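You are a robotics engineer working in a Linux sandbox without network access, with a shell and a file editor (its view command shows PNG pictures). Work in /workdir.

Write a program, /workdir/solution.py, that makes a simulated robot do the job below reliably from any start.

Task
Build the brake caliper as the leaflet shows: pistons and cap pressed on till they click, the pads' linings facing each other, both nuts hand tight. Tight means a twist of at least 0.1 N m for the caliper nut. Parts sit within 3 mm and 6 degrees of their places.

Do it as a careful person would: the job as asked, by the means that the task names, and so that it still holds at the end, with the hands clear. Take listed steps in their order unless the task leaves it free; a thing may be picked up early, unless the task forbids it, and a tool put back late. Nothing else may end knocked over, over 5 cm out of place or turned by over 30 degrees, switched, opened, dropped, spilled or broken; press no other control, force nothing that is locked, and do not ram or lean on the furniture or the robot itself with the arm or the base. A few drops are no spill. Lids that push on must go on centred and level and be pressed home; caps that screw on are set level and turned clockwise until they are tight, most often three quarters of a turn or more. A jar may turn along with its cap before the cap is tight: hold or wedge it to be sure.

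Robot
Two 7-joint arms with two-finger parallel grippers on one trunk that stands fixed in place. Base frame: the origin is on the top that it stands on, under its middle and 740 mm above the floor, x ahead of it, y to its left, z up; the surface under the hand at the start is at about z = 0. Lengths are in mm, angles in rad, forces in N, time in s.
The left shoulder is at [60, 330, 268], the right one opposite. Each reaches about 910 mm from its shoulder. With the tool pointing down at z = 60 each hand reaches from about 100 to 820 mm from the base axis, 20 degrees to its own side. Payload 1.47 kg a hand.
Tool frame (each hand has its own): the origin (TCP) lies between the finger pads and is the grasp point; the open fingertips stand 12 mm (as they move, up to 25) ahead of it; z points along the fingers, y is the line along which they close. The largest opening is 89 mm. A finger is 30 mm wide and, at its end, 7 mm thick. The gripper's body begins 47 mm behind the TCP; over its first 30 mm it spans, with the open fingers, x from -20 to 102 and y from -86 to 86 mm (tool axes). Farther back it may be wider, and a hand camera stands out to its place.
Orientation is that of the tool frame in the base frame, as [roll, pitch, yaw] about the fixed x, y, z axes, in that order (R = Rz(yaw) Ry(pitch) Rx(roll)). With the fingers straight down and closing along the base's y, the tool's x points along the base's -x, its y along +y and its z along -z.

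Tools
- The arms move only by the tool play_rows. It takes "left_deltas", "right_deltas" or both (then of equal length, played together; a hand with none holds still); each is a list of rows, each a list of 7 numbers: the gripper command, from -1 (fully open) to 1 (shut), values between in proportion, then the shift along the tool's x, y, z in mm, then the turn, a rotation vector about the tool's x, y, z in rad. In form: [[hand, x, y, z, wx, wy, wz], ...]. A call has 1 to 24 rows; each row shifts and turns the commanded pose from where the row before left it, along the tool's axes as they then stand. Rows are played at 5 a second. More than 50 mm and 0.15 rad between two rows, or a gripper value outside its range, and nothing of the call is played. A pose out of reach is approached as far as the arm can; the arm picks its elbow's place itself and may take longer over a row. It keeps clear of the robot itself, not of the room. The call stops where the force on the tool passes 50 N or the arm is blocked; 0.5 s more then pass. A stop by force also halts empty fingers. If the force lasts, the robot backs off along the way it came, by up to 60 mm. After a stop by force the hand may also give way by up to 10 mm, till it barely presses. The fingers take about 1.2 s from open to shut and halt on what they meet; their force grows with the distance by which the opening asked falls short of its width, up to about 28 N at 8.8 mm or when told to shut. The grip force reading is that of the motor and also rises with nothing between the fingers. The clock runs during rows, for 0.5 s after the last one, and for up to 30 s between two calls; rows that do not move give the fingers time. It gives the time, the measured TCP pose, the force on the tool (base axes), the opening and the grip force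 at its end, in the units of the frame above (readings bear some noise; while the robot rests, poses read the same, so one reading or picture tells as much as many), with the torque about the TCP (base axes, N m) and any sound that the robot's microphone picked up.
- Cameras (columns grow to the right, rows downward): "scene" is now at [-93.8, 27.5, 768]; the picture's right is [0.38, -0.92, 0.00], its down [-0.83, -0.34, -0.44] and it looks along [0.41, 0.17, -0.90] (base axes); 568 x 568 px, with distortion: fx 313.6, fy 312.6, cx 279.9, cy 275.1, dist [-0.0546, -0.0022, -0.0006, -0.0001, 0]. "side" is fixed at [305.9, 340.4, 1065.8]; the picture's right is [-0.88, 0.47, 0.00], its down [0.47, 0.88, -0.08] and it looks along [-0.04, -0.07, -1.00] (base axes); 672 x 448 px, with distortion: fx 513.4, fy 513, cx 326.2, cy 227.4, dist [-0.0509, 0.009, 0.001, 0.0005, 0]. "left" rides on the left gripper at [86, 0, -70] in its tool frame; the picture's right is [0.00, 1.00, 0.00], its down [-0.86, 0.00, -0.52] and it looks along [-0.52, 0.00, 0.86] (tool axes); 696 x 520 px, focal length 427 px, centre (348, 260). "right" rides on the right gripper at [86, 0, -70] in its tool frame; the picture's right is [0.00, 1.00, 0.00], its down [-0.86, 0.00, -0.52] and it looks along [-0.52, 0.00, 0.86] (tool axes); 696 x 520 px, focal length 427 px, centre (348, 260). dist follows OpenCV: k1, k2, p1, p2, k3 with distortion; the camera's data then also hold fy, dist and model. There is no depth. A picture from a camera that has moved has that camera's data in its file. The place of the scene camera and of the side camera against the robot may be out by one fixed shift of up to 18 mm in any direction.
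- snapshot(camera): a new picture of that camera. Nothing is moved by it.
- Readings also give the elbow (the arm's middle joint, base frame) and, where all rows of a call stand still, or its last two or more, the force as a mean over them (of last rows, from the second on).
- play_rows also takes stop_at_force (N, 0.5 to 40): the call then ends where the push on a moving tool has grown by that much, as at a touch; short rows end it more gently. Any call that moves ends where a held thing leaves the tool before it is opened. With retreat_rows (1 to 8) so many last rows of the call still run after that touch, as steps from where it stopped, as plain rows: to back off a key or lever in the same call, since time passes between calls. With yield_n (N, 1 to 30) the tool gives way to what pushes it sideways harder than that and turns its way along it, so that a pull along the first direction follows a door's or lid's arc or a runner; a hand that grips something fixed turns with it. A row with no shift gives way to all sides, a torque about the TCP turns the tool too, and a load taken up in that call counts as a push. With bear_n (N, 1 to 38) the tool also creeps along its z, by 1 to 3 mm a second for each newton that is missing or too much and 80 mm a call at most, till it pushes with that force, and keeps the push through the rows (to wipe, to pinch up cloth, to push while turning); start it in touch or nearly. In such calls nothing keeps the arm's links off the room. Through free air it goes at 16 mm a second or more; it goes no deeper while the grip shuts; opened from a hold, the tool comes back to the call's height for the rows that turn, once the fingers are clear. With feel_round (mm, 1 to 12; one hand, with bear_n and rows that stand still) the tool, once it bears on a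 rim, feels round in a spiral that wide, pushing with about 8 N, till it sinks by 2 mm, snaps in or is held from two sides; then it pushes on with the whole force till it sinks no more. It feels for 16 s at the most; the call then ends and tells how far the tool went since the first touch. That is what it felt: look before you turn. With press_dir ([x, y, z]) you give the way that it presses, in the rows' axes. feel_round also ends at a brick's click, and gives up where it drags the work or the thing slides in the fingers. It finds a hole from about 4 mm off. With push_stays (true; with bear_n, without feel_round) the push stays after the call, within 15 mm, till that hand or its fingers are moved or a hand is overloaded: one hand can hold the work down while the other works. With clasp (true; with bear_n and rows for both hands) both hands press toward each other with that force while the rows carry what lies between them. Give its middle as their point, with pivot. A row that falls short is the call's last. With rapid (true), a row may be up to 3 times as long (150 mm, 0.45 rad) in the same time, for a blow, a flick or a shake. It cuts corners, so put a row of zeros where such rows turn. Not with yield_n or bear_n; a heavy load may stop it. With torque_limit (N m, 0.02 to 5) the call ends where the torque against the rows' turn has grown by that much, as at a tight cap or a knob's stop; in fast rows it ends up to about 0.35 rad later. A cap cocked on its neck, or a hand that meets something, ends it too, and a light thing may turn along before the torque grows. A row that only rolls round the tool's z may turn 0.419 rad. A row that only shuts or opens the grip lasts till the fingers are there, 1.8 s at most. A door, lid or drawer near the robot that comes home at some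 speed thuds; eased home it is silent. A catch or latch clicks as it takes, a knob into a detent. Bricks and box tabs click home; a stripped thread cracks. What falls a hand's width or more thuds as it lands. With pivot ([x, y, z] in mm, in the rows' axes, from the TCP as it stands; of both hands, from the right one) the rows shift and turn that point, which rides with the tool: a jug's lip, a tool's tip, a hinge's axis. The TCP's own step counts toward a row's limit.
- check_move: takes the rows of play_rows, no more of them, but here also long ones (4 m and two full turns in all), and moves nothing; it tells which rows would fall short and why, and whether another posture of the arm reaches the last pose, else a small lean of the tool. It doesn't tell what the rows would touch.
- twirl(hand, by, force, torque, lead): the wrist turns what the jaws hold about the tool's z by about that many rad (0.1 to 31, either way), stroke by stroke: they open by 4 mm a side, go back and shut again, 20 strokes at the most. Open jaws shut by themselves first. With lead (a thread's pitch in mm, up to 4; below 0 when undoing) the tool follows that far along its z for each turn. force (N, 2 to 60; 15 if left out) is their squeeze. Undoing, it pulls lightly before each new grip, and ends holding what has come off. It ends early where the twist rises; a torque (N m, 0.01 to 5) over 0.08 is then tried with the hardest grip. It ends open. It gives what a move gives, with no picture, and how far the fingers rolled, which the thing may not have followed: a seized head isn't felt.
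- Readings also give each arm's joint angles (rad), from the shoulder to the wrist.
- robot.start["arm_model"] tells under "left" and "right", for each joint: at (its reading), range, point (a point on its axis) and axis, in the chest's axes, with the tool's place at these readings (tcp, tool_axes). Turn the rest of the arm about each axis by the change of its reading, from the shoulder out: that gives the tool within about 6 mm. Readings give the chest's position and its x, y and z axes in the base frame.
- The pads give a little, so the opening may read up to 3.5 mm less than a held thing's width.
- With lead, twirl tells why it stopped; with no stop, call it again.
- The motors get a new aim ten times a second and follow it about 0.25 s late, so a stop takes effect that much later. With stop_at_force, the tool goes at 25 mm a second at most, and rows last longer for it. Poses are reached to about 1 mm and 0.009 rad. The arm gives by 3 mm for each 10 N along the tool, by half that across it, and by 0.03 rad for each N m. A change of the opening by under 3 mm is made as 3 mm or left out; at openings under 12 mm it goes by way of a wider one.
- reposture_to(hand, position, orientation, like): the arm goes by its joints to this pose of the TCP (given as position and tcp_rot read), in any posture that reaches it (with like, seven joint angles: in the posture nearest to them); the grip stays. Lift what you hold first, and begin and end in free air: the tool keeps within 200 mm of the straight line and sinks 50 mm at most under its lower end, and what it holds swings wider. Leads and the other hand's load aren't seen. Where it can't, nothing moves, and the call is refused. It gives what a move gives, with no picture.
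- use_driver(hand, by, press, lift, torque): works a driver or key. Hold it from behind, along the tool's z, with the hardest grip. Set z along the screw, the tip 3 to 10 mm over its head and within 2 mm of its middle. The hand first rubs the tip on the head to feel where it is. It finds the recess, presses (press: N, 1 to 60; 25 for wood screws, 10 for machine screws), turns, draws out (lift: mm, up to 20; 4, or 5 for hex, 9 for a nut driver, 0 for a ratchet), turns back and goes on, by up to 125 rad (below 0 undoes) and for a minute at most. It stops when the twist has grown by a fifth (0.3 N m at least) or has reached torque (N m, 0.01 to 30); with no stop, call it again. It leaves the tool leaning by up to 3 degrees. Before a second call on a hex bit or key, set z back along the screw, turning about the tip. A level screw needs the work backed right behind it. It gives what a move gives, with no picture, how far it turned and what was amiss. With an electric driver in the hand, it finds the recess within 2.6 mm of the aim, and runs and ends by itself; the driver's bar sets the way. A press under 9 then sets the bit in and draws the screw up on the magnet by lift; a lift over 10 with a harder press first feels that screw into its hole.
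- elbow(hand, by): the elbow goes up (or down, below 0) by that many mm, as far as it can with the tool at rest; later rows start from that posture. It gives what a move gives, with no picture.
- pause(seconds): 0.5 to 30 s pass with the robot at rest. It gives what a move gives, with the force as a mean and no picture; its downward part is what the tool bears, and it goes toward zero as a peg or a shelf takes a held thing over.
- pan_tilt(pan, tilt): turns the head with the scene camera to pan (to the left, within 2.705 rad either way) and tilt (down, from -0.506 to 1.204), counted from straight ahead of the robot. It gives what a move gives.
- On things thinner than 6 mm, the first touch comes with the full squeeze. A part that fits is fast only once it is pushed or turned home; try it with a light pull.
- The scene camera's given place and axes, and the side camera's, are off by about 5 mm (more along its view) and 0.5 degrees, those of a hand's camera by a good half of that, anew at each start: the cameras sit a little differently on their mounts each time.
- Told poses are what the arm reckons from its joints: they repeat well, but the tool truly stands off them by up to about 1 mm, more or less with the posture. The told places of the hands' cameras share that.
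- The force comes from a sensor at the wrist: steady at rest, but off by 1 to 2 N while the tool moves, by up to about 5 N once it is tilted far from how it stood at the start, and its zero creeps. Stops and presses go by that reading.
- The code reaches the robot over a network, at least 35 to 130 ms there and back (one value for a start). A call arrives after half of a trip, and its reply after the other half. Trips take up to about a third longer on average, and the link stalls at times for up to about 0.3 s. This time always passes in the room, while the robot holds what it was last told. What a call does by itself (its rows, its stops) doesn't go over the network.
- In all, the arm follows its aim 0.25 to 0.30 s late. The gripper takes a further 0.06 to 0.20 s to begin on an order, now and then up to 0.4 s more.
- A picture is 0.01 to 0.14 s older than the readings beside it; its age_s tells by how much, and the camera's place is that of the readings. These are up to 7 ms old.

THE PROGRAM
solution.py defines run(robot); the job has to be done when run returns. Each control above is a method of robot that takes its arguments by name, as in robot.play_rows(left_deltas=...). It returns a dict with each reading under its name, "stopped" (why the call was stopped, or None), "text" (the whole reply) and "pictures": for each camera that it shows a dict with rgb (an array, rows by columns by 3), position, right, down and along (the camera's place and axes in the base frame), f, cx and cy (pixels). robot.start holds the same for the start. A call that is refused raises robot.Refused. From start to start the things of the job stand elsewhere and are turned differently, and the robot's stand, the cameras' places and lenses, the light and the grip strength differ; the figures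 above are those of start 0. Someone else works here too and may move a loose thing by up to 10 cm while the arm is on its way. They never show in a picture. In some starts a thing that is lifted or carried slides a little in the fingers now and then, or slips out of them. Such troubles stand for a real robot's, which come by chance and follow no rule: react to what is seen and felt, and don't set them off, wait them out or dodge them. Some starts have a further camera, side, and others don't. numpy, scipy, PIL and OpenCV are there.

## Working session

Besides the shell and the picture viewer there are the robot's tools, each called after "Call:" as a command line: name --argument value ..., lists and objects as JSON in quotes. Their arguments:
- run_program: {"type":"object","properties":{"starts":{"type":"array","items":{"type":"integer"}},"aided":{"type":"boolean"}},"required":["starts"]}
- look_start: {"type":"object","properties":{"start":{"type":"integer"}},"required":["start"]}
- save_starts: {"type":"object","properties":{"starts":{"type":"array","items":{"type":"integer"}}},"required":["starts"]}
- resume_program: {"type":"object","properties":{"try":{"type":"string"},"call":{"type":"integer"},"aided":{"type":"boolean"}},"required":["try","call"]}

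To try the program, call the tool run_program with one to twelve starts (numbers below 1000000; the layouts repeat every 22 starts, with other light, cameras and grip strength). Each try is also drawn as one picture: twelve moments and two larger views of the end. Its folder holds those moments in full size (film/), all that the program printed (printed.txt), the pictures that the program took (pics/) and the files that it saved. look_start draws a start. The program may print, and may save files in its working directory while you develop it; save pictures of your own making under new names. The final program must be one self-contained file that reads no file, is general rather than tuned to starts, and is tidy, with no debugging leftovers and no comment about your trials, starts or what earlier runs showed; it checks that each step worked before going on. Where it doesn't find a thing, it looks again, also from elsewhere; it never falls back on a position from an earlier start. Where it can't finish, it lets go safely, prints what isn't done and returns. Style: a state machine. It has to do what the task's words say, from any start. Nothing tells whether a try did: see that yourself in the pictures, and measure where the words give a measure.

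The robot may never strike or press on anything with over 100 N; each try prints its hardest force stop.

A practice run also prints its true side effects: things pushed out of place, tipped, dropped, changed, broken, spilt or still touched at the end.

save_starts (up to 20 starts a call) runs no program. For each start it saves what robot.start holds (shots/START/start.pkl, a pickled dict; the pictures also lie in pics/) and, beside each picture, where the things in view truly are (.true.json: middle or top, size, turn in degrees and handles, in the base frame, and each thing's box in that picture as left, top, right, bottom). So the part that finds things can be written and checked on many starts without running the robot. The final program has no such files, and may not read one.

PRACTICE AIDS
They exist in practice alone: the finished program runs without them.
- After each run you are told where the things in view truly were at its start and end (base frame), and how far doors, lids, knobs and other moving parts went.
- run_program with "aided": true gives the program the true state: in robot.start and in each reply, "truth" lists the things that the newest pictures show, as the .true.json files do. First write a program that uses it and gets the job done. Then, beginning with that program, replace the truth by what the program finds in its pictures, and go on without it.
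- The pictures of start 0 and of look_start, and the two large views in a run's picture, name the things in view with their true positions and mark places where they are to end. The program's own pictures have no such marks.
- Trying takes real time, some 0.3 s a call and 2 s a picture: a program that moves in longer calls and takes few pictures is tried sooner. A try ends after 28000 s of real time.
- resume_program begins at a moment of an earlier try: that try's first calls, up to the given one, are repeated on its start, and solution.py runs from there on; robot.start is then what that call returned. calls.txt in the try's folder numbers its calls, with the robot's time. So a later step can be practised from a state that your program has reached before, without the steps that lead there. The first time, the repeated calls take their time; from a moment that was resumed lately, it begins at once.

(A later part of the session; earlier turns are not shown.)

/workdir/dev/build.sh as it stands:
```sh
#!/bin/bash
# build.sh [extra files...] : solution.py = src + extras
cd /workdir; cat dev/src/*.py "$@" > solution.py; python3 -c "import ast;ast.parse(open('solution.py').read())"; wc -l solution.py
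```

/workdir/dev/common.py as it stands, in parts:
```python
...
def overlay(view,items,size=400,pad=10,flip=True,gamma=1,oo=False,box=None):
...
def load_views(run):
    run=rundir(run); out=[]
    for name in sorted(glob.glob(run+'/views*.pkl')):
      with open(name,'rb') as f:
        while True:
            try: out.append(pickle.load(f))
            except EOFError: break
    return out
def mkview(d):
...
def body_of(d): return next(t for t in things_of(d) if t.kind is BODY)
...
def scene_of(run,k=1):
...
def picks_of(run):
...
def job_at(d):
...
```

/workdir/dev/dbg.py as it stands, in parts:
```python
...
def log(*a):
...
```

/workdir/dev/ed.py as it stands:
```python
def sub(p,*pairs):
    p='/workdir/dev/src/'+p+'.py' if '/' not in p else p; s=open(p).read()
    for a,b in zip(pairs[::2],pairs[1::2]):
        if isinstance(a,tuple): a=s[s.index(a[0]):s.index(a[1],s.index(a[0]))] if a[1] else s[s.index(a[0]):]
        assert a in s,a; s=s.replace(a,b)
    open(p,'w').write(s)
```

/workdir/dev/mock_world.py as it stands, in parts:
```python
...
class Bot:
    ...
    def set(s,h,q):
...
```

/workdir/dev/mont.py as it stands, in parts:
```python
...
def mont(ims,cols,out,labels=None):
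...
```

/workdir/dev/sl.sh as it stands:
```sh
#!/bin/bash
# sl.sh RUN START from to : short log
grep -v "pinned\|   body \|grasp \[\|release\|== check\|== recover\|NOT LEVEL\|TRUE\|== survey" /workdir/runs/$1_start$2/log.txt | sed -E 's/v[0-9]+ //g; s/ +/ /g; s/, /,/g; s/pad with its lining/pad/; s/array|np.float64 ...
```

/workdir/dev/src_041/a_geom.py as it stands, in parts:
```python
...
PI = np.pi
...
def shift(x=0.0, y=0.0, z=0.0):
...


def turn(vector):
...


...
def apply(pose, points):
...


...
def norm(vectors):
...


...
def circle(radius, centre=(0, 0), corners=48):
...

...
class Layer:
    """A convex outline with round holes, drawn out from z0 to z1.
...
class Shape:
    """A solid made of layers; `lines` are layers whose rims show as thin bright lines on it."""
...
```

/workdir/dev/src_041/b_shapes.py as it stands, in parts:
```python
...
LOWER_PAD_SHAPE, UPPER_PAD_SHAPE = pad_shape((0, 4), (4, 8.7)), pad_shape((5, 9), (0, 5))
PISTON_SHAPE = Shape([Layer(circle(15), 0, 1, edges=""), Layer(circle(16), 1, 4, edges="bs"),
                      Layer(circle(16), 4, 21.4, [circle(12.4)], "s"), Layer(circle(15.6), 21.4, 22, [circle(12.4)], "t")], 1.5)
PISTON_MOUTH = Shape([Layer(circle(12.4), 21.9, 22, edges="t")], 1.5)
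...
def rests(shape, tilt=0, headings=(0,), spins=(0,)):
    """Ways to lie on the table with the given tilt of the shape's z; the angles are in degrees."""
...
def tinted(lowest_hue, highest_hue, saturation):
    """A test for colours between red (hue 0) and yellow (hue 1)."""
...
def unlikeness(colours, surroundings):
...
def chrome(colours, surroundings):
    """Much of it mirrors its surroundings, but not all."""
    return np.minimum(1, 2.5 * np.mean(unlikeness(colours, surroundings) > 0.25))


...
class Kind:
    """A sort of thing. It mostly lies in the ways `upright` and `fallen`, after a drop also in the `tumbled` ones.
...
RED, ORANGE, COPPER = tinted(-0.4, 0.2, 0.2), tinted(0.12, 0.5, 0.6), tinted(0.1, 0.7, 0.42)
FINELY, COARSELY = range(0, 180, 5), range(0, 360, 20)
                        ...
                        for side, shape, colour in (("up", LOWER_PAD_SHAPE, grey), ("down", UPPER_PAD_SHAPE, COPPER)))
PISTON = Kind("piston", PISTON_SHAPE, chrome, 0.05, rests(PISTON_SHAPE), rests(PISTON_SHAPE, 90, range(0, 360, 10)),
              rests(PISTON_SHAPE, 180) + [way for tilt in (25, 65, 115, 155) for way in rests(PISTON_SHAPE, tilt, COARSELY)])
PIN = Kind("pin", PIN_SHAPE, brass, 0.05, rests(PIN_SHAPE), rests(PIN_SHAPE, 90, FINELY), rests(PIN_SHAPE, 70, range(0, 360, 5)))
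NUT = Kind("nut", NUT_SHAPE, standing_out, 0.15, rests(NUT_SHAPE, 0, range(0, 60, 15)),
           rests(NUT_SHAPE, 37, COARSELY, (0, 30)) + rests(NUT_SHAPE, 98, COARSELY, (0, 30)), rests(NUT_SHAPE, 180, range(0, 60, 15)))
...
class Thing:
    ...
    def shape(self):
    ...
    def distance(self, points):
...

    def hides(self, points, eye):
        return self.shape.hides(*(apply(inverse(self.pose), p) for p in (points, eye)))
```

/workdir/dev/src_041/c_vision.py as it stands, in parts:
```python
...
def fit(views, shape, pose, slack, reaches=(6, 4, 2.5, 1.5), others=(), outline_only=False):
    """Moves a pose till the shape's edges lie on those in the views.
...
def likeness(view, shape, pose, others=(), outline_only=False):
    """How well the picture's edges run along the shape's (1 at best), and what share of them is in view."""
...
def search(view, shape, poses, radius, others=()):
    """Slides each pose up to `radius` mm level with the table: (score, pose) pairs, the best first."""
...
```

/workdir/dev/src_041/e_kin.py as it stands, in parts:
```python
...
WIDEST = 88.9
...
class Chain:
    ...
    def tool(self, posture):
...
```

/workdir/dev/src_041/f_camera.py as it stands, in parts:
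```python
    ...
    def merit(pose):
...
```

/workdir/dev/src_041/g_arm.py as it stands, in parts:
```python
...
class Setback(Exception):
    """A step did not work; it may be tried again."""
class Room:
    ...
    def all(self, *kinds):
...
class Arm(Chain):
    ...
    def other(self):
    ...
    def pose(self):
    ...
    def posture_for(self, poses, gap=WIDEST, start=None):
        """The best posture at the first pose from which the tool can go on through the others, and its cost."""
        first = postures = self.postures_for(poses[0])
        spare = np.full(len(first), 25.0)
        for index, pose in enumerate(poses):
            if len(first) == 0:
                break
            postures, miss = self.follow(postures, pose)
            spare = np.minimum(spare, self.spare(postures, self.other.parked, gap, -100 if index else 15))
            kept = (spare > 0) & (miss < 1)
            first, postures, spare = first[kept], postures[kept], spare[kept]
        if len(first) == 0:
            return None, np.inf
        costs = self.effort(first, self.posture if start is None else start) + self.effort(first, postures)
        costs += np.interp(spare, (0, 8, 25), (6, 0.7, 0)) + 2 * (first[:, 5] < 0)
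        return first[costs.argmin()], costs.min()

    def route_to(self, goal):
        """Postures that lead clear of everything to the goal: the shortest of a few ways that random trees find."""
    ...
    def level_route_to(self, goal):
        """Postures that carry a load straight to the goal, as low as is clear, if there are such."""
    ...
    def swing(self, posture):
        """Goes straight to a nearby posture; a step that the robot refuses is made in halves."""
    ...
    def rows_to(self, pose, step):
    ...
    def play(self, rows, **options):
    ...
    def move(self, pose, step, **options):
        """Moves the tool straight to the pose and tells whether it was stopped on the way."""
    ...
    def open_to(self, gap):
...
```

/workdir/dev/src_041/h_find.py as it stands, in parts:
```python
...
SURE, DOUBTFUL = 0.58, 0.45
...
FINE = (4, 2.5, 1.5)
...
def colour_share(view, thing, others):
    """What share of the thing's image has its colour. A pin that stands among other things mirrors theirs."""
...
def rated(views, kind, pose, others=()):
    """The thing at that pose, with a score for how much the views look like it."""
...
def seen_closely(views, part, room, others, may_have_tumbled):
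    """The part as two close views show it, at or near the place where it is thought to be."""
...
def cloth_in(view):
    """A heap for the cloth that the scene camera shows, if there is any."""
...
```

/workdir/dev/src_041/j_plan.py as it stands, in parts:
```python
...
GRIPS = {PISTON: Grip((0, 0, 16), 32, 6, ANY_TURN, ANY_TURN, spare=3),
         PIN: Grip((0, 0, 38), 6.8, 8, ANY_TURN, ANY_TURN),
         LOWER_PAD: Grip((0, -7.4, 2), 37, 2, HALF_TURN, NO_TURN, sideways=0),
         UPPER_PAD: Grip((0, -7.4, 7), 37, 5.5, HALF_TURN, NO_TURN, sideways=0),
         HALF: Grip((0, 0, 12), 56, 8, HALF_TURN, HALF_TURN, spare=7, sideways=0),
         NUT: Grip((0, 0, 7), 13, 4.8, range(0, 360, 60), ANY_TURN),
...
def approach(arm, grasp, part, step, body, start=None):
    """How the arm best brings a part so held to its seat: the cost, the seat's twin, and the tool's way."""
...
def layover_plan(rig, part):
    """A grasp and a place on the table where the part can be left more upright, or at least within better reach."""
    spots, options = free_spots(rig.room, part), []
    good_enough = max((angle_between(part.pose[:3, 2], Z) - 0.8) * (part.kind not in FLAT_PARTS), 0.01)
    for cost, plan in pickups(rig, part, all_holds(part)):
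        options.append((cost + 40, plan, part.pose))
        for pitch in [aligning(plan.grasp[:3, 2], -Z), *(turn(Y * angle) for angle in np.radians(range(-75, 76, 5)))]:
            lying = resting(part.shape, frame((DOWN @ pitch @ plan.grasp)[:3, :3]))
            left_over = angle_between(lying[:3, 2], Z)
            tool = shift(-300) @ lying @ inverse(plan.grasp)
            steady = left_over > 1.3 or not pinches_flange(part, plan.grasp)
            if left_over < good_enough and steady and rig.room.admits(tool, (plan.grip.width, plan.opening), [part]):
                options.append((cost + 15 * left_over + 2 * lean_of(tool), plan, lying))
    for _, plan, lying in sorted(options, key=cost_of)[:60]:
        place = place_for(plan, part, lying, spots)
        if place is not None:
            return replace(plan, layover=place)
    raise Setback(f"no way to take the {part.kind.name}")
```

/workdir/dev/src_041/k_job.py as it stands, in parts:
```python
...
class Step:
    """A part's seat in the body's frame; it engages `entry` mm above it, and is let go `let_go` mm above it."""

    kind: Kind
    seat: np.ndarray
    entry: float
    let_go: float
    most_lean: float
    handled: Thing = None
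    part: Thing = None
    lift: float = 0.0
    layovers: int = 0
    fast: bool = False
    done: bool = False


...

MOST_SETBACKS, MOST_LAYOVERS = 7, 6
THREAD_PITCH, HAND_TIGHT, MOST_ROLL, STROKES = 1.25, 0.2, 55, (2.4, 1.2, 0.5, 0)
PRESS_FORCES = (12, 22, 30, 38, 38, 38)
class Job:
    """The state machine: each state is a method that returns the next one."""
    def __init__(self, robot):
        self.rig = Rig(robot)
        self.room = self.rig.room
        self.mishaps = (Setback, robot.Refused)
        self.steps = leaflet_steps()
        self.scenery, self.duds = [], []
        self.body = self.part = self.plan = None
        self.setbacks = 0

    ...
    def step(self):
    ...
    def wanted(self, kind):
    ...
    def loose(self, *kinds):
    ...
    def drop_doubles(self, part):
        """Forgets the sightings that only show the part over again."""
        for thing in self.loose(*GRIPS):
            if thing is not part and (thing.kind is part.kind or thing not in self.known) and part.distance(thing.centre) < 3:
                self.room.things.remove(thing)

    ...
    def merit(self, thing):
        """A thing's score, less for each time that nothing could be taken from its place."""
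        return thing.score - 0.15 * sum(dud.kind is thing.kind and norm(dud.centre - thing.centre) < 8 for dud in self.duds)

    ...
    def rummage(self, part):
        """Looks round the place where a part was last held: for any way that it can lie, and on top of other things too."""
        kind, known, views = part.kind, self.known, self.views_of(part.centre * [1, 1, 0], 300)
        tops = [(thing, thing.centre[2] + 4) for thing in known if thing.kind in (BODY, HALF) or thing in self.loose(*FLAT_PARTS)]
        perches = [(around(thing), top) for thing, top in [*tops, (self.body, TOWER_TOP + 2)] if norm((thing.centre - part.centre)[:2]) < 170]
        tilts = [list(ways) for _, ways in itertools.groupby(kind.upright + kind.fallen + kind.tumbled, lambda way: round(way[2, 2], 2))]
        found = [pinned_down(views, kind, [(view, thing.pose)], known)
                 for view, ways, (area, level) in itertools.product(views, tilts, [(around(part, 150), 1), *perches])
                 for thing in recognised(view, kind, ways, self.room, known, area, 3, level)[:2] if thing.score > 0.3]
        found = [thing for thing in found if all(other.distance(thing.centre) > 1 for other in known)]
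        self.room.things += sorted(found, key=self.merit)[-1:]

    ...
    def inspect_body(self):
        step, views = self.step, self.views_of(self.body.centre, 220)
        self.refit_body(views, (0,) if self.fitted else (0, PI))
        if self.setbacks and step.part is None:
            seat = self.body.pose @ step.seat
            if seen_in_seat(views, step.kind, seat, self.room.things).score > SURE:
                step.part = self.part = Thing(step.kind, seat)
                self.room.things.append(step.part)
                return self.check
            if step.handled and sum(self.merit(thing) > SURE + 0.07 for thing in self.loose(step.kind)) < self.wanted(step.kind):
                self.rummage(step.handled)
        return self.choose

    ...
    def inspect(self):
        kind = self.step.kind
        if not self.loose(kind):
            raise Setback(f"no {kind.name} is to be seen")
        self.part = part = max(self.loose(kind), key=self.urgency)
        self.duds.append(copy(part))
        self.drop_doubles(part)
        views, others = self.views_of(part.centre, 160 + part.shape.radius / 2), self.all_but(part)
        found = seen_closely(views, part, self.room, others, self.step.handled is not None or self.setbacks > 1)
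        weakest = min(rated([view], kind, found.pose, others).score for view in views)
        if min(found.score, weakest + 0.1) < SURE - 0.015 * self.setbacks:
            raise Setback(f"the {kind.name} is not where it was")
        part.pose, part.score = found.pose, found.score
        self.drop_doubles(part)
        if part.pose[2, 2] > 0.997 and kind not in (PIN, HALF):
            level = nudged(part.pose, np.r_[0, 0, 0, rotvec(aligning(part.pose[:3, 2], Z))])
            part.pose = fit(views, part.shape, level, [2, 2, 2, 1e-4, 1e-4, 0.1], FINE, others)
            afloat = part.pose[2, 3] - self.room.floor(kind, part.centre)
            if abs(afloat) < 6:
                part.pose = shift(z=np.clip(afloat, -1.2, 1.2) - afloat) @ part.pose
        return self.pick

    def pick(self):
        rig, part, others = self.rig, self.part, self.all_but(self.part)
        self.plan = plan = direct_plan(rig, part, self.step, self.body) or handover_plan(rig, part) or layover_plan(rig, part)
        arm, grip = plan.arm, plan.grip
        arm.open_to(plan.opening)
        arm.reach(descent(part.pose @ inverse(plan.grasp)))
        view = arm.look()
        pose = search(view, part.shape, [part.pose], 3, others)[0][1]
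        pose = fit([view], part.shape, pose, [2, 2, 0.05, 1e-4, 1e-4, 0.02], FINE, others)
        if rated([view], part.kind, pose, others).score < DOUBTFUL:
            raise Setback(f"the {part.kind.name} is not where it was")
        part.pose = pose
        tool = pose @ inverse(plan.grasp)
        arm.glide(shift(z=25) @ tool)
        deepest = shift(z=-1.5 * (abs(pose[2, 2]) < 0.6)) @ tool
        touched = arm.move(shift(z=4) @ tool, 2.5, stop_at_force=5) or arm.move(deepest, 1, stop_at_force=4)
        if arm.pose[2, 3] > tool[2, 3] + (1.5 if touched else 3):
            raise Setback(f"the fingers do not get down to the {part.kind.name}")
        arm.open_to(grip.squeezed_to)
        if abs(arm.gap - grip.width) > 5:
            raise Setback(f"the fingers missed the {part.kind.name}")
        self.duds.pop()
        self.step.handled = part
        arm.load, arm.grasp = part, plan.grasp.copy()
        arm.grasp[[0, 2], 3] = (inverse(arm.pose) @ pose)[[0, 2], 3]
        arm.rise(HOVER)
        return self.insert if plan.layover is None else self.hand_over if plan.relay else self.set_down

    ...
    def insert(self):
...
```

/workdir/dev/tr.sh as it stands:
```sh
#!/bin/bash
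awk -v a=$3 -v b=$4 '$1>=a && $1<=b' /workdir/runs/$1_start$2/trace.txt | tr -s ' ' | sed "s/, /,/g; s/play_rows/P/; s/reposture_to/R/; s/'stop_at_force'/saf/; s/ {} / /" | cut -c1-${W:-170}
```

```bash
cd /workdir/dev; sed -n '/^def likeness/,/^def /p' src/c_vision.py; cat > t.py <<'EOF'
from common import *
V=load_views((41,412)); vs=[mkview(V[i]) for i in (26,27,15,16,30,31,38,39)]
body=body_of(V[26])
P=shift(254.4,284.8,22)@turn(X*PI)
ims=[]
for v in vs:
    p=fit([v],PISTON_SHAPE,search(v,PISTON_SHAPE,[P],4)[0][1],[3,3,.05,1e-4,1e-4,.1],FINE)
    t=rated([v],PISTON,p,[body]); print(p[:3,3],likeness(v,PISTON_SHAPE,p,[body]),colour_share(v,t,[body]))
    ims.append(overlay(v,[(PISTON_SHAPE,p)],300)[:,:,::-1])
mont(ims,4,'/workdir/v/a.png')
EOF
python3 t.py
```

```text
def likeness(view, shape, pose, others=(), outline_only=False):
    """How well the picture's edges run along the shape's (1 at best), and what share of them is in view."""
    index, pixels, normals = drawn_edges(view, shape, pose, others, outline_only)
    kept = view.shows(pixels)
    if kept.sum() < 8:
        return 0.0, 0.0
    pixels, normals = pixels[kept], normals[kept]
    near = np.round(pixels[:, None] + normals[:, None] * np.array([[-0.8], [0], [0.8]])).astype(int)
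    expected = (normals @ [1, -1j]) ** 2
    agreement = (view.directions[near[..., 1], near[..., 0]] * expected[:, None]).real.max(1)
    return float(agreement @ balanced(normals)), kept.mean()


def slide(view, shape, pose, radius, others=(), outline_only=False):
[254.2  284.11  22.  ] (0.5850724565935356, np.float64(1.0)) 1.0
[253.77 284.56  22.  ] (0.6029637733927957, np.float64(1.0)) 1.0
[253.57 286.34  22.  ] (0.5569993711309106, np.float64(1.0)) 1.0
[255.45 285.45  22.  ] (0.7209207686132185, np.float64(1.0)) 1.0
[253.37 285.42  22.  ] (0.6224069458651968, np.float64(1.0)) 1.0
[253.61 285.94  22.  ] (0.563787886036378, np.float64(1.0)) 0.6363636363636362
[254.07 284.61  22.  ] (0.6658962958041286, np.float64(1.0)) 1.0
[253.73 283.18  22.  ] (0.6252983770530458, np.float64(1.0)) 1.0
```

View /workdir/v/a.png

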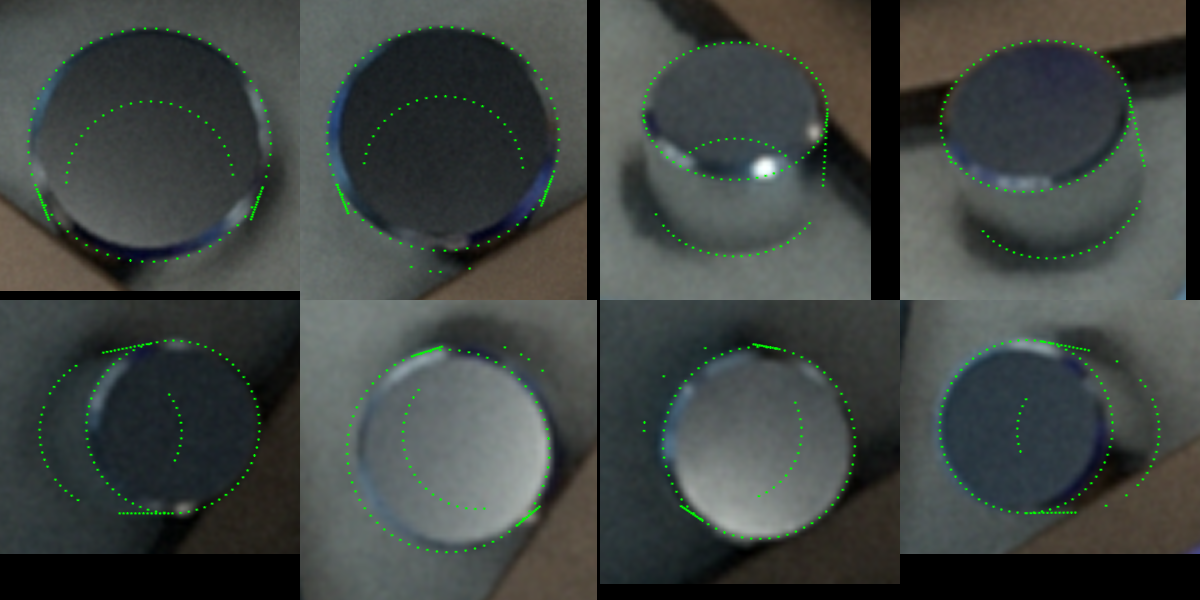

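```bash
cd /workdir/dev; cat > t.py <<'EOF'
from common import *
V=load_views((41,412)); vs=[mkview(V[i]) for i in (26,27,15,16,30,31,38,39)]
body=body_of(V[26])
P=shift(254.4,284.8,22)@turn(X*PI)
up=[mkview(V[i]) for i in (6,7,2)]; U=shift(175,447,9)
def sh(r,c,e0,e1): return Shape([Layer(circle(r), 0, c, edges=e0), Layer(circle(16), c, 10, edges=e1),Layer(circle(16), 10, 21.4, [circle(12.4)], "s"), Layer(circle(15.6), 21.4, 22, [circle(12.4)], "t")], 1.5)
for a in [None,(15,1,'','bs'),(14.5,1.5,'b','bs'),(14.5,1.5,'b','s'),(14.8,1.2,'b','s'),(15,1,'b','s')]:
    S=sh(*a) if a else PISTON_SHAPE; out=[]
    for v,Q in [(v,P) for v in vs]+[(v,U) for v in up]:
        p=fit([v],S,search(v,S,[Q],4)[0][1],[3,3,.05,1e-4,1e-4,.1],FINE); out.append(likeness(v,S,p,[body])[0])
    p=fit(vs[:2],S,P,[3,3,3,1e-4,1e-4,.1],FINE);q=fit(up[:2],S,U,[3,3,3,1e-4,1e-4,.1],FINE)
    print(a,np.array(out),p[:3,3],q[:3,3])
EOF
python3 t.py
```

```text
None [0.59 0.6  0.56 0.72 0.62 0.56 0.67 0.63 0.83 0.85 0.89] [254.31 284.67  20.42] [175.38 447.15   7.84]
(15, 1, '', 'bs') [0.75 0.75 0.62 0.72 0.67 0.69 0.8  0.67 0.82 0.85 0.89] [254.31 284.67  20.43] [175.38 447.15   7.85]
(14.5, 1.5, 'b', 'bs') [0.72 0.78 0.59 0.73 0.66 0.7  0.85 0.7  0.82 0.85 0.9 ] [254.29 284.63  20.96] [175.42 447.15   7.79]
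(14.5, 1.5, 'b', 's') [0.72 0.78 0.56 0.72 0.62 0.68 0.81 0.7  0.84 0.84 0.89] [254.27 284.63  23.52] [175.41 447.15   7.8 ]
(14.8, 1.2, 'b', 's') [0.77 0.78 0.51 0.7  0.6  0.68 0.81 0.7  0.84 0.84 0.89] [254.3  284.58  22.76] [175.4  447.15   7.8 ]
(15, 1, 'b', 's') [0.76 0.76 0.56 0.7  0.61 0.71 0.84 0.69 0.84 0.84 0.9 ] [254.32 284.72  22.12] [175.4  447.15   7.8 ]
```

```bash
cd /workdir/dev; cat > t.py <<'EOF'
from ed import sub
sub('b_shapes',
'''[Layer(circle(15), 0, 1, edges=""), Layer(circle(16), 1, 4, edges="bs"),
                      Layer(circle(16), 4, 21.4,''','''[Layer(circle(14.5), 0, 1.5, edges="b"), Layer(circle(16), 1.5, 10, edges="bs"),
                      Layer(circle(16), 10, 21.4,''',
('PISTON = Kind(','PIN = Kind('),
'''PISTON = Kind("piston", PISTON_SHAPE, chrome, 0.05, rests(PISTON_SHAPE),
              rests(PISTON_SHAPE, 90, range(0, 360, 10)) + rests(PISTON_SHAPE, 180),
              [way for tilt in (25, 65, 115, 155) for way in rests(PISTON_SHAPE, tilt, COARSELY)])
''',
'np.mean(unlikeness(colours, surroundings) > 0.25))','np.mean((unlikeness(colours, surroundings) > 0.25) & ~ORANGE(colours, None)))',
'''    def hides(self, points, eye):
        return self.shape.hides(*(''','''    def holds_place_of(self, other):
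        """Whether the other thing's centre lies in this one or in its hollow."""
        core = np.ptp(self.shape.corners, axis=0).min() / 2 if self.kind in (PISTON, NUT) else 0
        return min(self.distance(other.centre), norm(self.centre - other.centre) - core) < 2

    def hides(self, points, eye):
        return self.shape.hides(*(''')
sub('k_job',
'and part.distance(thing.centre) < 3:','and part.holds_place_of(thing):',
'if all(other.distance(thing.centre) > 1 for other in known)]','if not any(other.holds_place_of(thing) for other in known)]',
'    handled: Thing = None\n','',
'        self.scenery, self.duds = [], []\n','        self.scenery, self.duds = [], []\n        self.last_seen = {kind: [] for kind in GRIPS}\n',
'''        """A thing's score, less for each time that nothing could be taken from its place."""
        return thing.score - 0.15 * sum(dud.kind is thing.kind and norm(dud.centre - thing.centre) < 8 for dud in self.duds)''',
'''        """A thing's score, less for each time that nothing could be taken from its place."""
        return thing.score - sum(dud.score for dud in self.duds if dud.kind is thing.kind and norm(dud.centre - thing.centre) < 8)''',
'"""Looks round the place where a part was last held:','"""Looks round the place where a part was last known to be:',
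('            if step.handled and sum(','        return self.choose'),
'''            places = self.last_seen[step.kind] = [part for part in self.last_seen[step.kind] if part not in self.fitted]
            if places and sum(self.merit(thing) > SURE + 0.07 for thing in self.loose(step.kind)) < self.wanted(step.kind):
                places.insert(0, places.pop())
                self.rummage(places[0])
''',
'self.duds.append(copy(part))','self.duds.append(replace(part, score=NOT_THERE))',
'self.step.handled is not None or self.setbacks > 1)','self.setbacks > 1 or any(map(self.was_lost, self.last_seen[kind])))',
'''        part.pose, part.score = found.pose, found.score
        self.drop_doubles(part)
''','''        part.pose, part.score = found.pose, found.score
        self.duds[-1] = replace(part, score=NOT_TAKEN)
        self.last_seen[kind].append(part)
        self.drop_doubles(part)
''',
'''        self.duds.pop()
        self.step.handled = part
''','''        self.duds.pop()
''',
'''        if abs(arm.gap - grip.width) > 5:
            raise Setback(f"the fingers missed''','''        if abs(arm.gap - grip.width) > 5:
            self.duds[-1].score = NOT_THERE
            raise Setback(f"the fingers missed''',
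'MOST_SETBACKS, MOST_LAYOVERS = 7, 6\n','MOST_SETBACKS, MOST_LAYOVERS = 9, 6\nNOT_THERE, NOT_TAKEN = 0.15, 0.05\n',
'''        arm, grip = plan.arm, plan.grip
        arm.open_to(plan.opening)
''','''        if plan is None:
            doubtful = [thing for thing in others if thing not in self.known and norm(thing.centre - part.centre) < 120]
            if not doubtful:
                raise Setback(f"no way to take the {part.kind.name}")
            self.room.things.remove(min(doubtful, key=self.merit))
            return self.pick
        arm, grip = plan.arm, plan.grip
        arm.open_to(plan.opening)
''',
'''        found = seen_closely(views, part, self.room, others, self.setbacks > 1 or any(map(self.was_lost, self.last_seen[kind])))
''','''        may_have_tumbled = self.setbacks > 1 or any(thing not in self.fitted for thing in self.last_seen[kind])
        found = seen_closely(views, part, self.room, others, may_have_tumbled)
''')
sub('j_plan','''    raise Setback(f"no way to take the {part.kind.name}")''','    return None')
EOF
python3 t.py; grep -n "handled" *.py | cut -c1-160; cat exp_stress.py build_stress.sh
```

```text
build_resume.py:18:    job.step.handled = Thing(job.step.kind, shift(hx, hy, hz)); first = job.step
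solution_037.py:1630:    handled: Thing = None
solution_037.py:1857:            if step.handled and sum(self.merit(thing) > SURE + 0.07 for thing in self.loose(step.kind)) < self.wanted(step.kind):
solution_037.py:1858:                self.rummage(step.handled)
solution_037.py:1877:        found = seen_closely(views, part, self.room, others, self.step.handled is not None or self.setbacks > 1)
solution_037.py:1913:        self.step.handled = part
solution_041.py:1653:    handled: Thing = None
solution_041.py:1880:            if step.handled and sum(self.merit(thing) > SURE + 0.07 for thing in self.loose(step.kind)) < self.wanted(step.kind):
solution_041.py:1881:                self.rummage(step.handled)
solution_041.py:1900:        found = seen_closely(views, part, self.room, others, self.step.handled is not None or self.setbacks > 1)
solution_041.py:1936:        self.step.handled = part
t.py:23:'    handled: Thing = None\n','',
t.py:30:('            if step.handled and sum(','        return self.choose'),
t.py:37:'self.step.handled is not None or self.setbacks > 1)','self.setbacks > 1 or any(map(self.was_lost, self.last_seen[kind])))',
t.py:46:        self.step.handled = part
t_drop.py:28:            job.step.handled=p; job.urgency=lambda x:x is p; job.views_of=lambda *a:[mkview(V[i]) for i in (n,n+1)]


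# ---- practice: forced drops within the whole job
_rng = []
_insert = Job.insert
_DROPPED = set()
def _forced(job):
    arm, step, part = job.plan.arm, job.step, job.part
    if not _rng:
        _rng.append(np.random.default_rng(int(abs(job.rig.robot.start['pictures']['left']['f']) * 1000)))
        _rng.append([LOWER_PAD, UPPER_PAD, HALF][_rng[0].integers(3)])
    rng = _rng[0]
    if part.kind not in (PISTON, *FLAT_PARTS) or part.kind in _DROPPED or part.kind is _rng[1]:
        return _insert(job)
    _DROPPED.add(part.kind)
    _, seat, way = approach(arm, job.plan.grasp, part, step, job.body)
    goal, _ = arm.posture_for(way, arm.gap)
    route = arm.level_route_to(goal) or arm.route_to(goal)
    k = rng.integers(len(route))
    for q in route[:k]: arm.swing(q)
    arm.move(arm.pose @ turn(Y * rng.uniform(-.3, .3)) @ turn(X * rng.uniform(-.15, .15)), 10)
    to = arm.aim.copy(); d = arm.tool(route[k])[:3, 3] - to[:3, 3]; to[:3, 3] += d * min(1, 75 / norm(d))
    rows = arm.rows_to(to, 20)
    arm.load = None; arm.command = 1 - 2 * (GRIPS[part.kind].width + 10) / WIDEST
    for r in rows: r[0] = arm.command
    log('DROP', part.kind.name, k, len(route), arm.pose[:3, 3])
    arm.play(rows); arm.aim = arm.pose; part.pose = arm.pose @ arm.grasp
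    raise Setback(f"FORCED drop of {part.kind.name}")
Job.insert = _forced

_pick = Job.pick
def _flip_first(job):
    if not _rng or job.part.kind is not _rng[1] or 'flip' in _DROPPED:
        return _pick(job)
    _DROPPED.add('flip'); G = globals(); keep = G['direct_plan'], G['handover_plan']
    G['direct_plan'], G['handover_plan'] = (lambda *a: None), _reverse_plan
    try: nxt = _pick(job)
    finally: G['direct_plan'], G['handover_plan'] = keep
    if job.plan.relay: nxt = nxt()
    nxt()
    raise Setback(f"FORCED flip of {job.part.kind.name}: {bool(job.plan.relay)}")
Job.pick = _flip_first
#!/bin/bash
cd /workdir/dev; python3 - <<'F'
s=open('src/j_plan.py').read(); s=s[s.index('def handover_plan'):s.index('def layover_plan')]
s=s.replace('def handover_plan','def _reverse_plan').replace(' or part.pose[2, 2] > 0.2','').replace('Thing(part.kind, np.eye(4))','Thing(part.kind, turn(PI * X))')
open('/tmp/rev.py','w').write('\n\n'+s)
F
./build.sh /workdir/dev/dbg.py /tmp/rev.py /workdir/dev/exp_stress.py
```

```bash
cd /workdir; for s in 414 418 419 426; do echo "--- $s"; dev/sl.sh 041 $s | grep -B2 -A3 '!!' | grep -v "screw\|press"| cut -c1-130; done
```

```text
--- 414
1327 == set_down nut cpu10
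1362 == inspect nut cpu7 [ 205.6 -177.5 15.1] tilt 0.0 score 0.77
1380 !! pick ('the fingers missed the nut')
1491 == inspect nut cpu4 [ 217.3 -235.4 15.1] tilt 0.0 score 0.8
1511 == pick nut cpu2 left [ 0. -0. 27.4] lean 0.1 gap 12.9 27.1 q6 0.9 
1529 == insert nut cpu1 q6 1.0
--- 418
537 == insert uter half cpu1 q6 1.18
554 == inspect nut cpu2 [168.7 -97.1 14.8] tilt 0.0 score 0.79
573 !! pick ('the fingers missed the nut')
677 == inspect nut cpu3 [226.7 -39.8 15.0] tilt 0.0 score 0.79
714 == pick nut cpu7 right [ 0. -0. 27.4] lean 0.0 gap 12.7 28.0 q6 0.6 
730 == insert nut cpu1 q6 1.04
--- 419
723 == inspect nut cpu2 [224.4 -62.9 15.5] tilt 0.0 score 0.86
740 == pick nut cpu3 right [-0. 0. 27.4] lean 0.2 gap 12.9 27.4 q6 0.6 
743 !! insert ('the nut slipped out of the fingers')
837 == inspect nut cpu3 [163.7 2.0 14.3] tilt 0.0 score 0.71
878 == pick nut cpu8 right [ 8.1 0. 27.3] lean 9.9 gap 13.3 28.0 q6 0.5 
893 == insert nut cpu1 q6 0.84
--
1379 == inspect cap cpu2 [203.3 10.1 16.1] tilt 0.0 score 0.97
1396 == pick cap cpu4 right [ 0. 0. 28.2] lean 0.1 gap 10.8 7.4 q6 0.6 
1406 !! insert ('the right arm falls short')
1503 == inspect cap cpu2 [202.8 10.4 15.3] tilt 0.0 score 0.87
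1520 == pick cap cpu5 left [ 0. 0. 28.2] lean 0.2 gap 10.8 6.4 q6 0.6 
1540 == insert cap cpu2 q6 1.63
--- 426
1096 == inspect cap cpu3 [ 130.0 -184.6 7.7 ] tilt 0.0 score 0.96
1139 !! pick ('the fingers do not get down to the cap')
1243 == inspect cap cpu5 [ 130.4 -185.2 7.7 ] tilt 0.0 score 0.97
1278 == pick cap cpu13 left [ 8.3 -0. 28.1 ] lean 10.0 gap 11.2 6.1 q6 0.6 
1307 == insert cap cpu2 q6 1.11
```

```bash
cd /workdir; sed -i 's/job.step.handled = Thing(job.step.kind, shift(hx, hy, hz))/job.last_seen[job.step.kind].append(Thing(job.step.kind, shift(hx, hy, hz)))/' dev/build_resume.py; dev/sl.sh 041 419 900 1380 | cut -c1-150; W=150 dev/tr.sh 041 419 1398 1407; W=170 dev/tr.sh 041 426 1130 1140; cd dev; cat > t.py <<'EOF'
from common import *
import re
for s in (419,):
    job=job_at(picks_of((41,s))[0]); c=[t for t in job.room.things if t.kind.name=='cloth']; print(len(c),[apply(t.pose,t.shape.corners).min(0) for t in c],[apply(t.pose,t.shape.corners).max(0) for t in c])
    for l in open(f'/workdir/runs/041_start{s}/trace.txt'):
        p=np.array(eval(re.search(r'\[[^\]]*\] F',l).group()[:-2]))
        if p[0]>290 and -230<p[1]<130 and p[2]<170: print(l.split()[0],l.split()[1][0],p.round(),end='; ')
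EOF
python3 t.py
```

```text
1127 == screw nut cpu1 True
1153 == inspect nut cpu3 [188.4 85.1 15.3] tilt 0.0 score 0.86
1171 == pick nut cpu4 right [-0. 0. 27.4] lean 0.1 gap 12.9 28.2 q6 0.6 
1188 == insert nut cpu1 q6 1.15
1363 == screw nut cpu1 True
1379 == inspect cap cpu2 [203.3 10.1 16.1] tilt 0.0 score 0.97
1398.5 R right [207.2,116.7,143.7] F [0.0,0.6,0.1] M [-0.08,-0.01,0.0] gap 10.8 7.5 
1399.6 R right [209.8,169.4,171.2] F [-0.1,0.5,0.2] M [-0.07,-0.02,0.0] gap 10.8 7.3 
1400.7 R right [212.0,222.7,198.1] F [-0.1,0.4,-0.1] M [-0.06,-0.02,-0.01] gap 10.8 7.6 
1401.7 pause right {'seconds': 0.5} [212.0,222.3,197.9] F [-0.2,0.4,0.1] M [-0.06,-0.03,0.0] gap 10.8 7.8 
1403.5 P right [211.1,226.1,159.3] F [0.2,0.2,-0.4] M [-0.04,0.03,0.0] gap 11.5 8.7 
1404.6 pause right {'seconds': 0.5} [210.9,225.9,159.0] F [0.0,0.1,-0.3] M [-0.02,0.0,0.01] gap 11.9 10.2 
1405.8 P right [211.0,227.4,154.0] F [0.1,0.1,-0.4] M [-0.02,0.0,0.0] gap 11.9 10.9 
1406.8 P right [210.7,227.7,169.3] F [-0.1,0.1,-0.4] M [-0.03,-0.03,-0.01] gap 11.9 10.9 
1131.8 R left [128.8,-186.4,80.3] F [0.5,0.0,-1.1] M [0.02,0.12,-0.03] gap 20.3 0.0 
1132.8 pause right {'seconds': 0.5} [347.2,-413.7,360.3] F [-1.1,0.9,-1.3] M [-0.13,-0.19,-0.02] gap 88.9 0.1 
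1135.0 P left [127.9,-186.3,55.7] F [0.2,0.1,-1.0] M [-0.01,0.08,-0.02] gap 20.3 0.0 
1137.5 P left {saf: 5} [127.5,-186.3,35.9] F [-0.3,0.8,1.4] M [0.03,0.06,-0.02] gap 20.0 0.1 
1139.1 P left {saf: 4} [127.4,-186.5,35.6] F [-1.4,0.3,0.4] M [0.0,0.11,-0.04] gap 20.0 0.0 stopped in row 4 (left hand): TOUCH 
0 [] []
639.0 r [339.  57. 122.]; 642.2 r [326.  45. 122.]; 666.0 r [395. -32. 158.]; 667.1 r [325.  60.  81.]; 668.2 p [325.  60.  81.]; 670.3 p [325.  60.  56.]; 672.7 p [326.  61.  34.]; 674.3 p [325.  61.  31.]; 676.2 p [325.  61.  31.]; 678.0 p [325.  61.  80.]; 679.1 r [297. 102. 109.]; 
```

```bash
cd /workdir/dev; cat > t.py <<'EOF'
from common import *
ims=[]
for r in sorted(glob.glob('/workdir/runs/037_*')+glob.glob('/workdir/runs/041_*')):
    job=job_at(picks_of(r)[0]); c=[t for t in job.room.things if t.kind.name=='cloth']; print(r[-3:],[round(ConvexHull(t.shape.layers[0].outline).volume/.85**2/1000) for t in c],end='; ')
for s in (419,412,414):
    v=scene_of((41,s),0 if len(glob.glob(f'/workdir/runs/041_start{s}/pics/*scene.png'))<2 else 1)
    m=ORANGE(v.smooth,None); im=v.rgb[80:400,100:520]; a=im.copy(); a[m[80:400,100:520]]=(0,255,0); ims+=[im[:,:,::-1],a[:,:,::-1]]
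mont(ims[0::2]+ims[1::2],3,'/workdir/v/a.png')
EOF
python3 t.py
```

```text
400 [46]; 401 [20]; 402 [44]; 403 [42]; 404 [45]; 405 [45]; 406 [43]; 407 [45]; 408 [43]; 409 [44]; 410 [15]; 411 [45]; 412 [43]; 413 [46]; 414 [43]; 415 [48]; 416 [41]; 417 [43]; 418 [44]; 419 []; 420 [47]; 421 [46]; 422 [46]; 426 [44]; 
```

View /workdir/v/a.png

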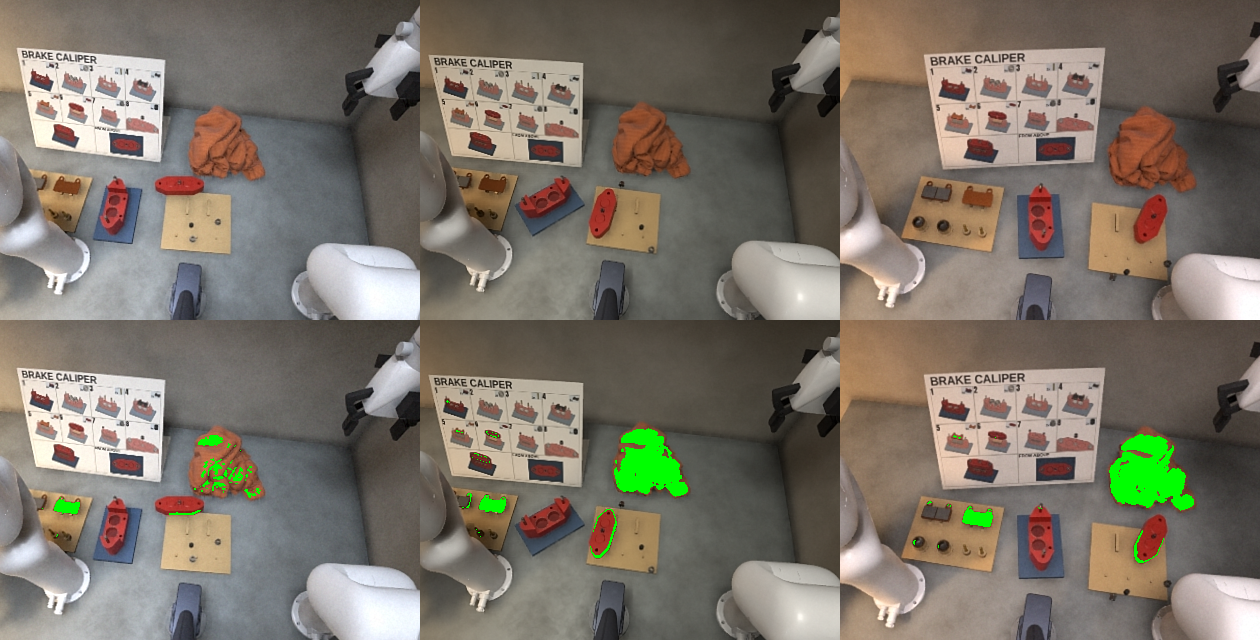

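```bash
cd /workdir/dev; cat > t.py <<'EOF'
import common
from common import *
R=[r for r in sorted(glob.glob('/workdir/runs/0[2-4]*')) if glob.glob(r+'/pics/*scene.png') and int(os.path.basename(r)[:3]) not in (38,)]
VS=[]
for r in R:
    n=len(glob.glob(r+'/pics/*scene.png')); VS.append(scene_of(r,n-1))
print(len(VS))
for a in [(.12,.5,.6),(.14,.45,.5),(.14,.45,.45),(.14,.42,.4),(.14,.42,.35)]:
    common.ORANGE=tinted(*a)
    print(a,' '.join('+'.join(str(round(ConvexHull(t.shape.layers[0].outline).volume/.85**2/1000)) for t in cloth_in(v)) or '-' for v in VS))
EOF
python3 t.py
```

```text
26
(0.12, 0.5, 0.6) 43 46 20 44 42 45 45 42 44 31 27 16 45 43 43 45 42 48 41 43 44 - 47 46 46 44
(0.14, 0.45, 0.5) 48 50 49 49 49 49 50 48 49 48 50 49 49 49 49 50 48 52 50 49 49 47 51 50 49 50
(0.14, 0.45, 0.45) 50 52 51 51 50 50 51 50 50 49 51 51 50 50 50 51 48 54 51 50 50 48 51 51 51 51
(0.14, 0.42, 0.4) 51 52 52 51 51 51 53 51 51 51 52 52 51 50 52 53 49 55 52 51 51 50 53 52 52 52
(0.14, 0.42, 0.35) 52 53 53 52 52 52 53 52 52 51 53 53 52 51 52 53 50 56 53 52 52 51 54 53 52 53
```

```bash
cd /workdir/dev; cat > t.py <<'EOF'
from ed import sub
sub('b_shapes','''RED, ORANGE, COPPER = tinted(-0.4, 0.2, 0.2), tinted(0.12, 0.5, 0.6), tinted(0.1, 0.7, 0.42)''',
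'''RED, RUST = tinted(-0.4, 0.2, 0.2), tinted(0.14, 0.42, 0.4)
ORANGE, COPPER = tinted(0.12, 0.5, 0.6), tinted(0.1, 0.7, 0.42)''')
sub('h_find','ORANGE(view.smooth','RUST(view.smooth','20), ORANGE, 0','20), RUST, 0')
EOF
python3 t.py; cat > exp_stress2.py <<'EOF'


# ---- practice: forced drops within the whole job
_rng = []
_insert = Job.insert
_DROPPED = set()
def _forced(job):
    arm, step, part = job.plan.arm, job.step, job.part
    if not _rng:
        _rng.append(np.random.default_rng(int(abs(job.rig.robot.start['pictures']['left']['f']) * 1000)))
    rng = _rng[0]; first = id(step) not in _DROPPED; _DROPPED.add(id(step))
    if not first or rng.random() > 0.55:
        return _insert(job)
    _, seat, way = approach(arm, job.plan.grasp, part, step, job.body)
    goal, _ = arm.posture_for(way, arm.gap)
    route = arm.level_route_to(goal) or arm.route_to(goal)
    k = max(rng.integers(-1, len(route)), 0)
    for q in route[:k]: arm.swing(q)
    arm.move(arm.pose @ turn(Y * rng.uniform(-.2, .2)) @ turn(X * rng.uniform(-.1, .1)), 10)
    to = arm.aim.copy(); d = arm.tool(route[k])[:3, 3] - to[:3, 3]; to[:3, 3] += d * min(1, rng.uniform(10, 75) / norm(d))
    rows = arm.rows_to(to, norm(to[:3, 3] - arm.aim[:3, 3]) / 3.5)
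    arm.load = None; arm.command = 1 - 2 * (GRIPS[part.kind].width + 10) / WIDEST
    for r in rows: r[0] = arm.command
    log('DROP', part.kind.name, k, len(route), arm.pose[:3, 3])
    arm.play(rows); arm.aim = arm.pose; part.pose = arm.pose @ arm.grasp
    raise Setback(f"FORCED")
Job.insert = _forced
EOF
(FAULT=once python3 mock.py 16 > /tmp/m12.txt 2>&1 &  python3 mock.py 1 > /tmp/m8.txt 2>&1; wait); tail -n 2 /tmp/m12.txt /tmp/m8.txt | cut -c1-600; ./build.sh /workdir/dev/dbg.py /workdir/dev/exp_stress2.py
```

```text
==> /tmp/m12.txt <==
16 195s calls 931 L0 L20 L0 L20 L20 L20 L0 L0 L0 L0 L11 R11 L0 L0 L10~ R0~ R0 R0 L0 | Setback: blocked x7 | The caliper is built. x1

==> /tmp/m8.txt <==
1 96s calls 504 L0F L10 L20 L20 L0F L10 R12 R0 R0 R0 | The caliper is built. x1
2190 solution.py
```

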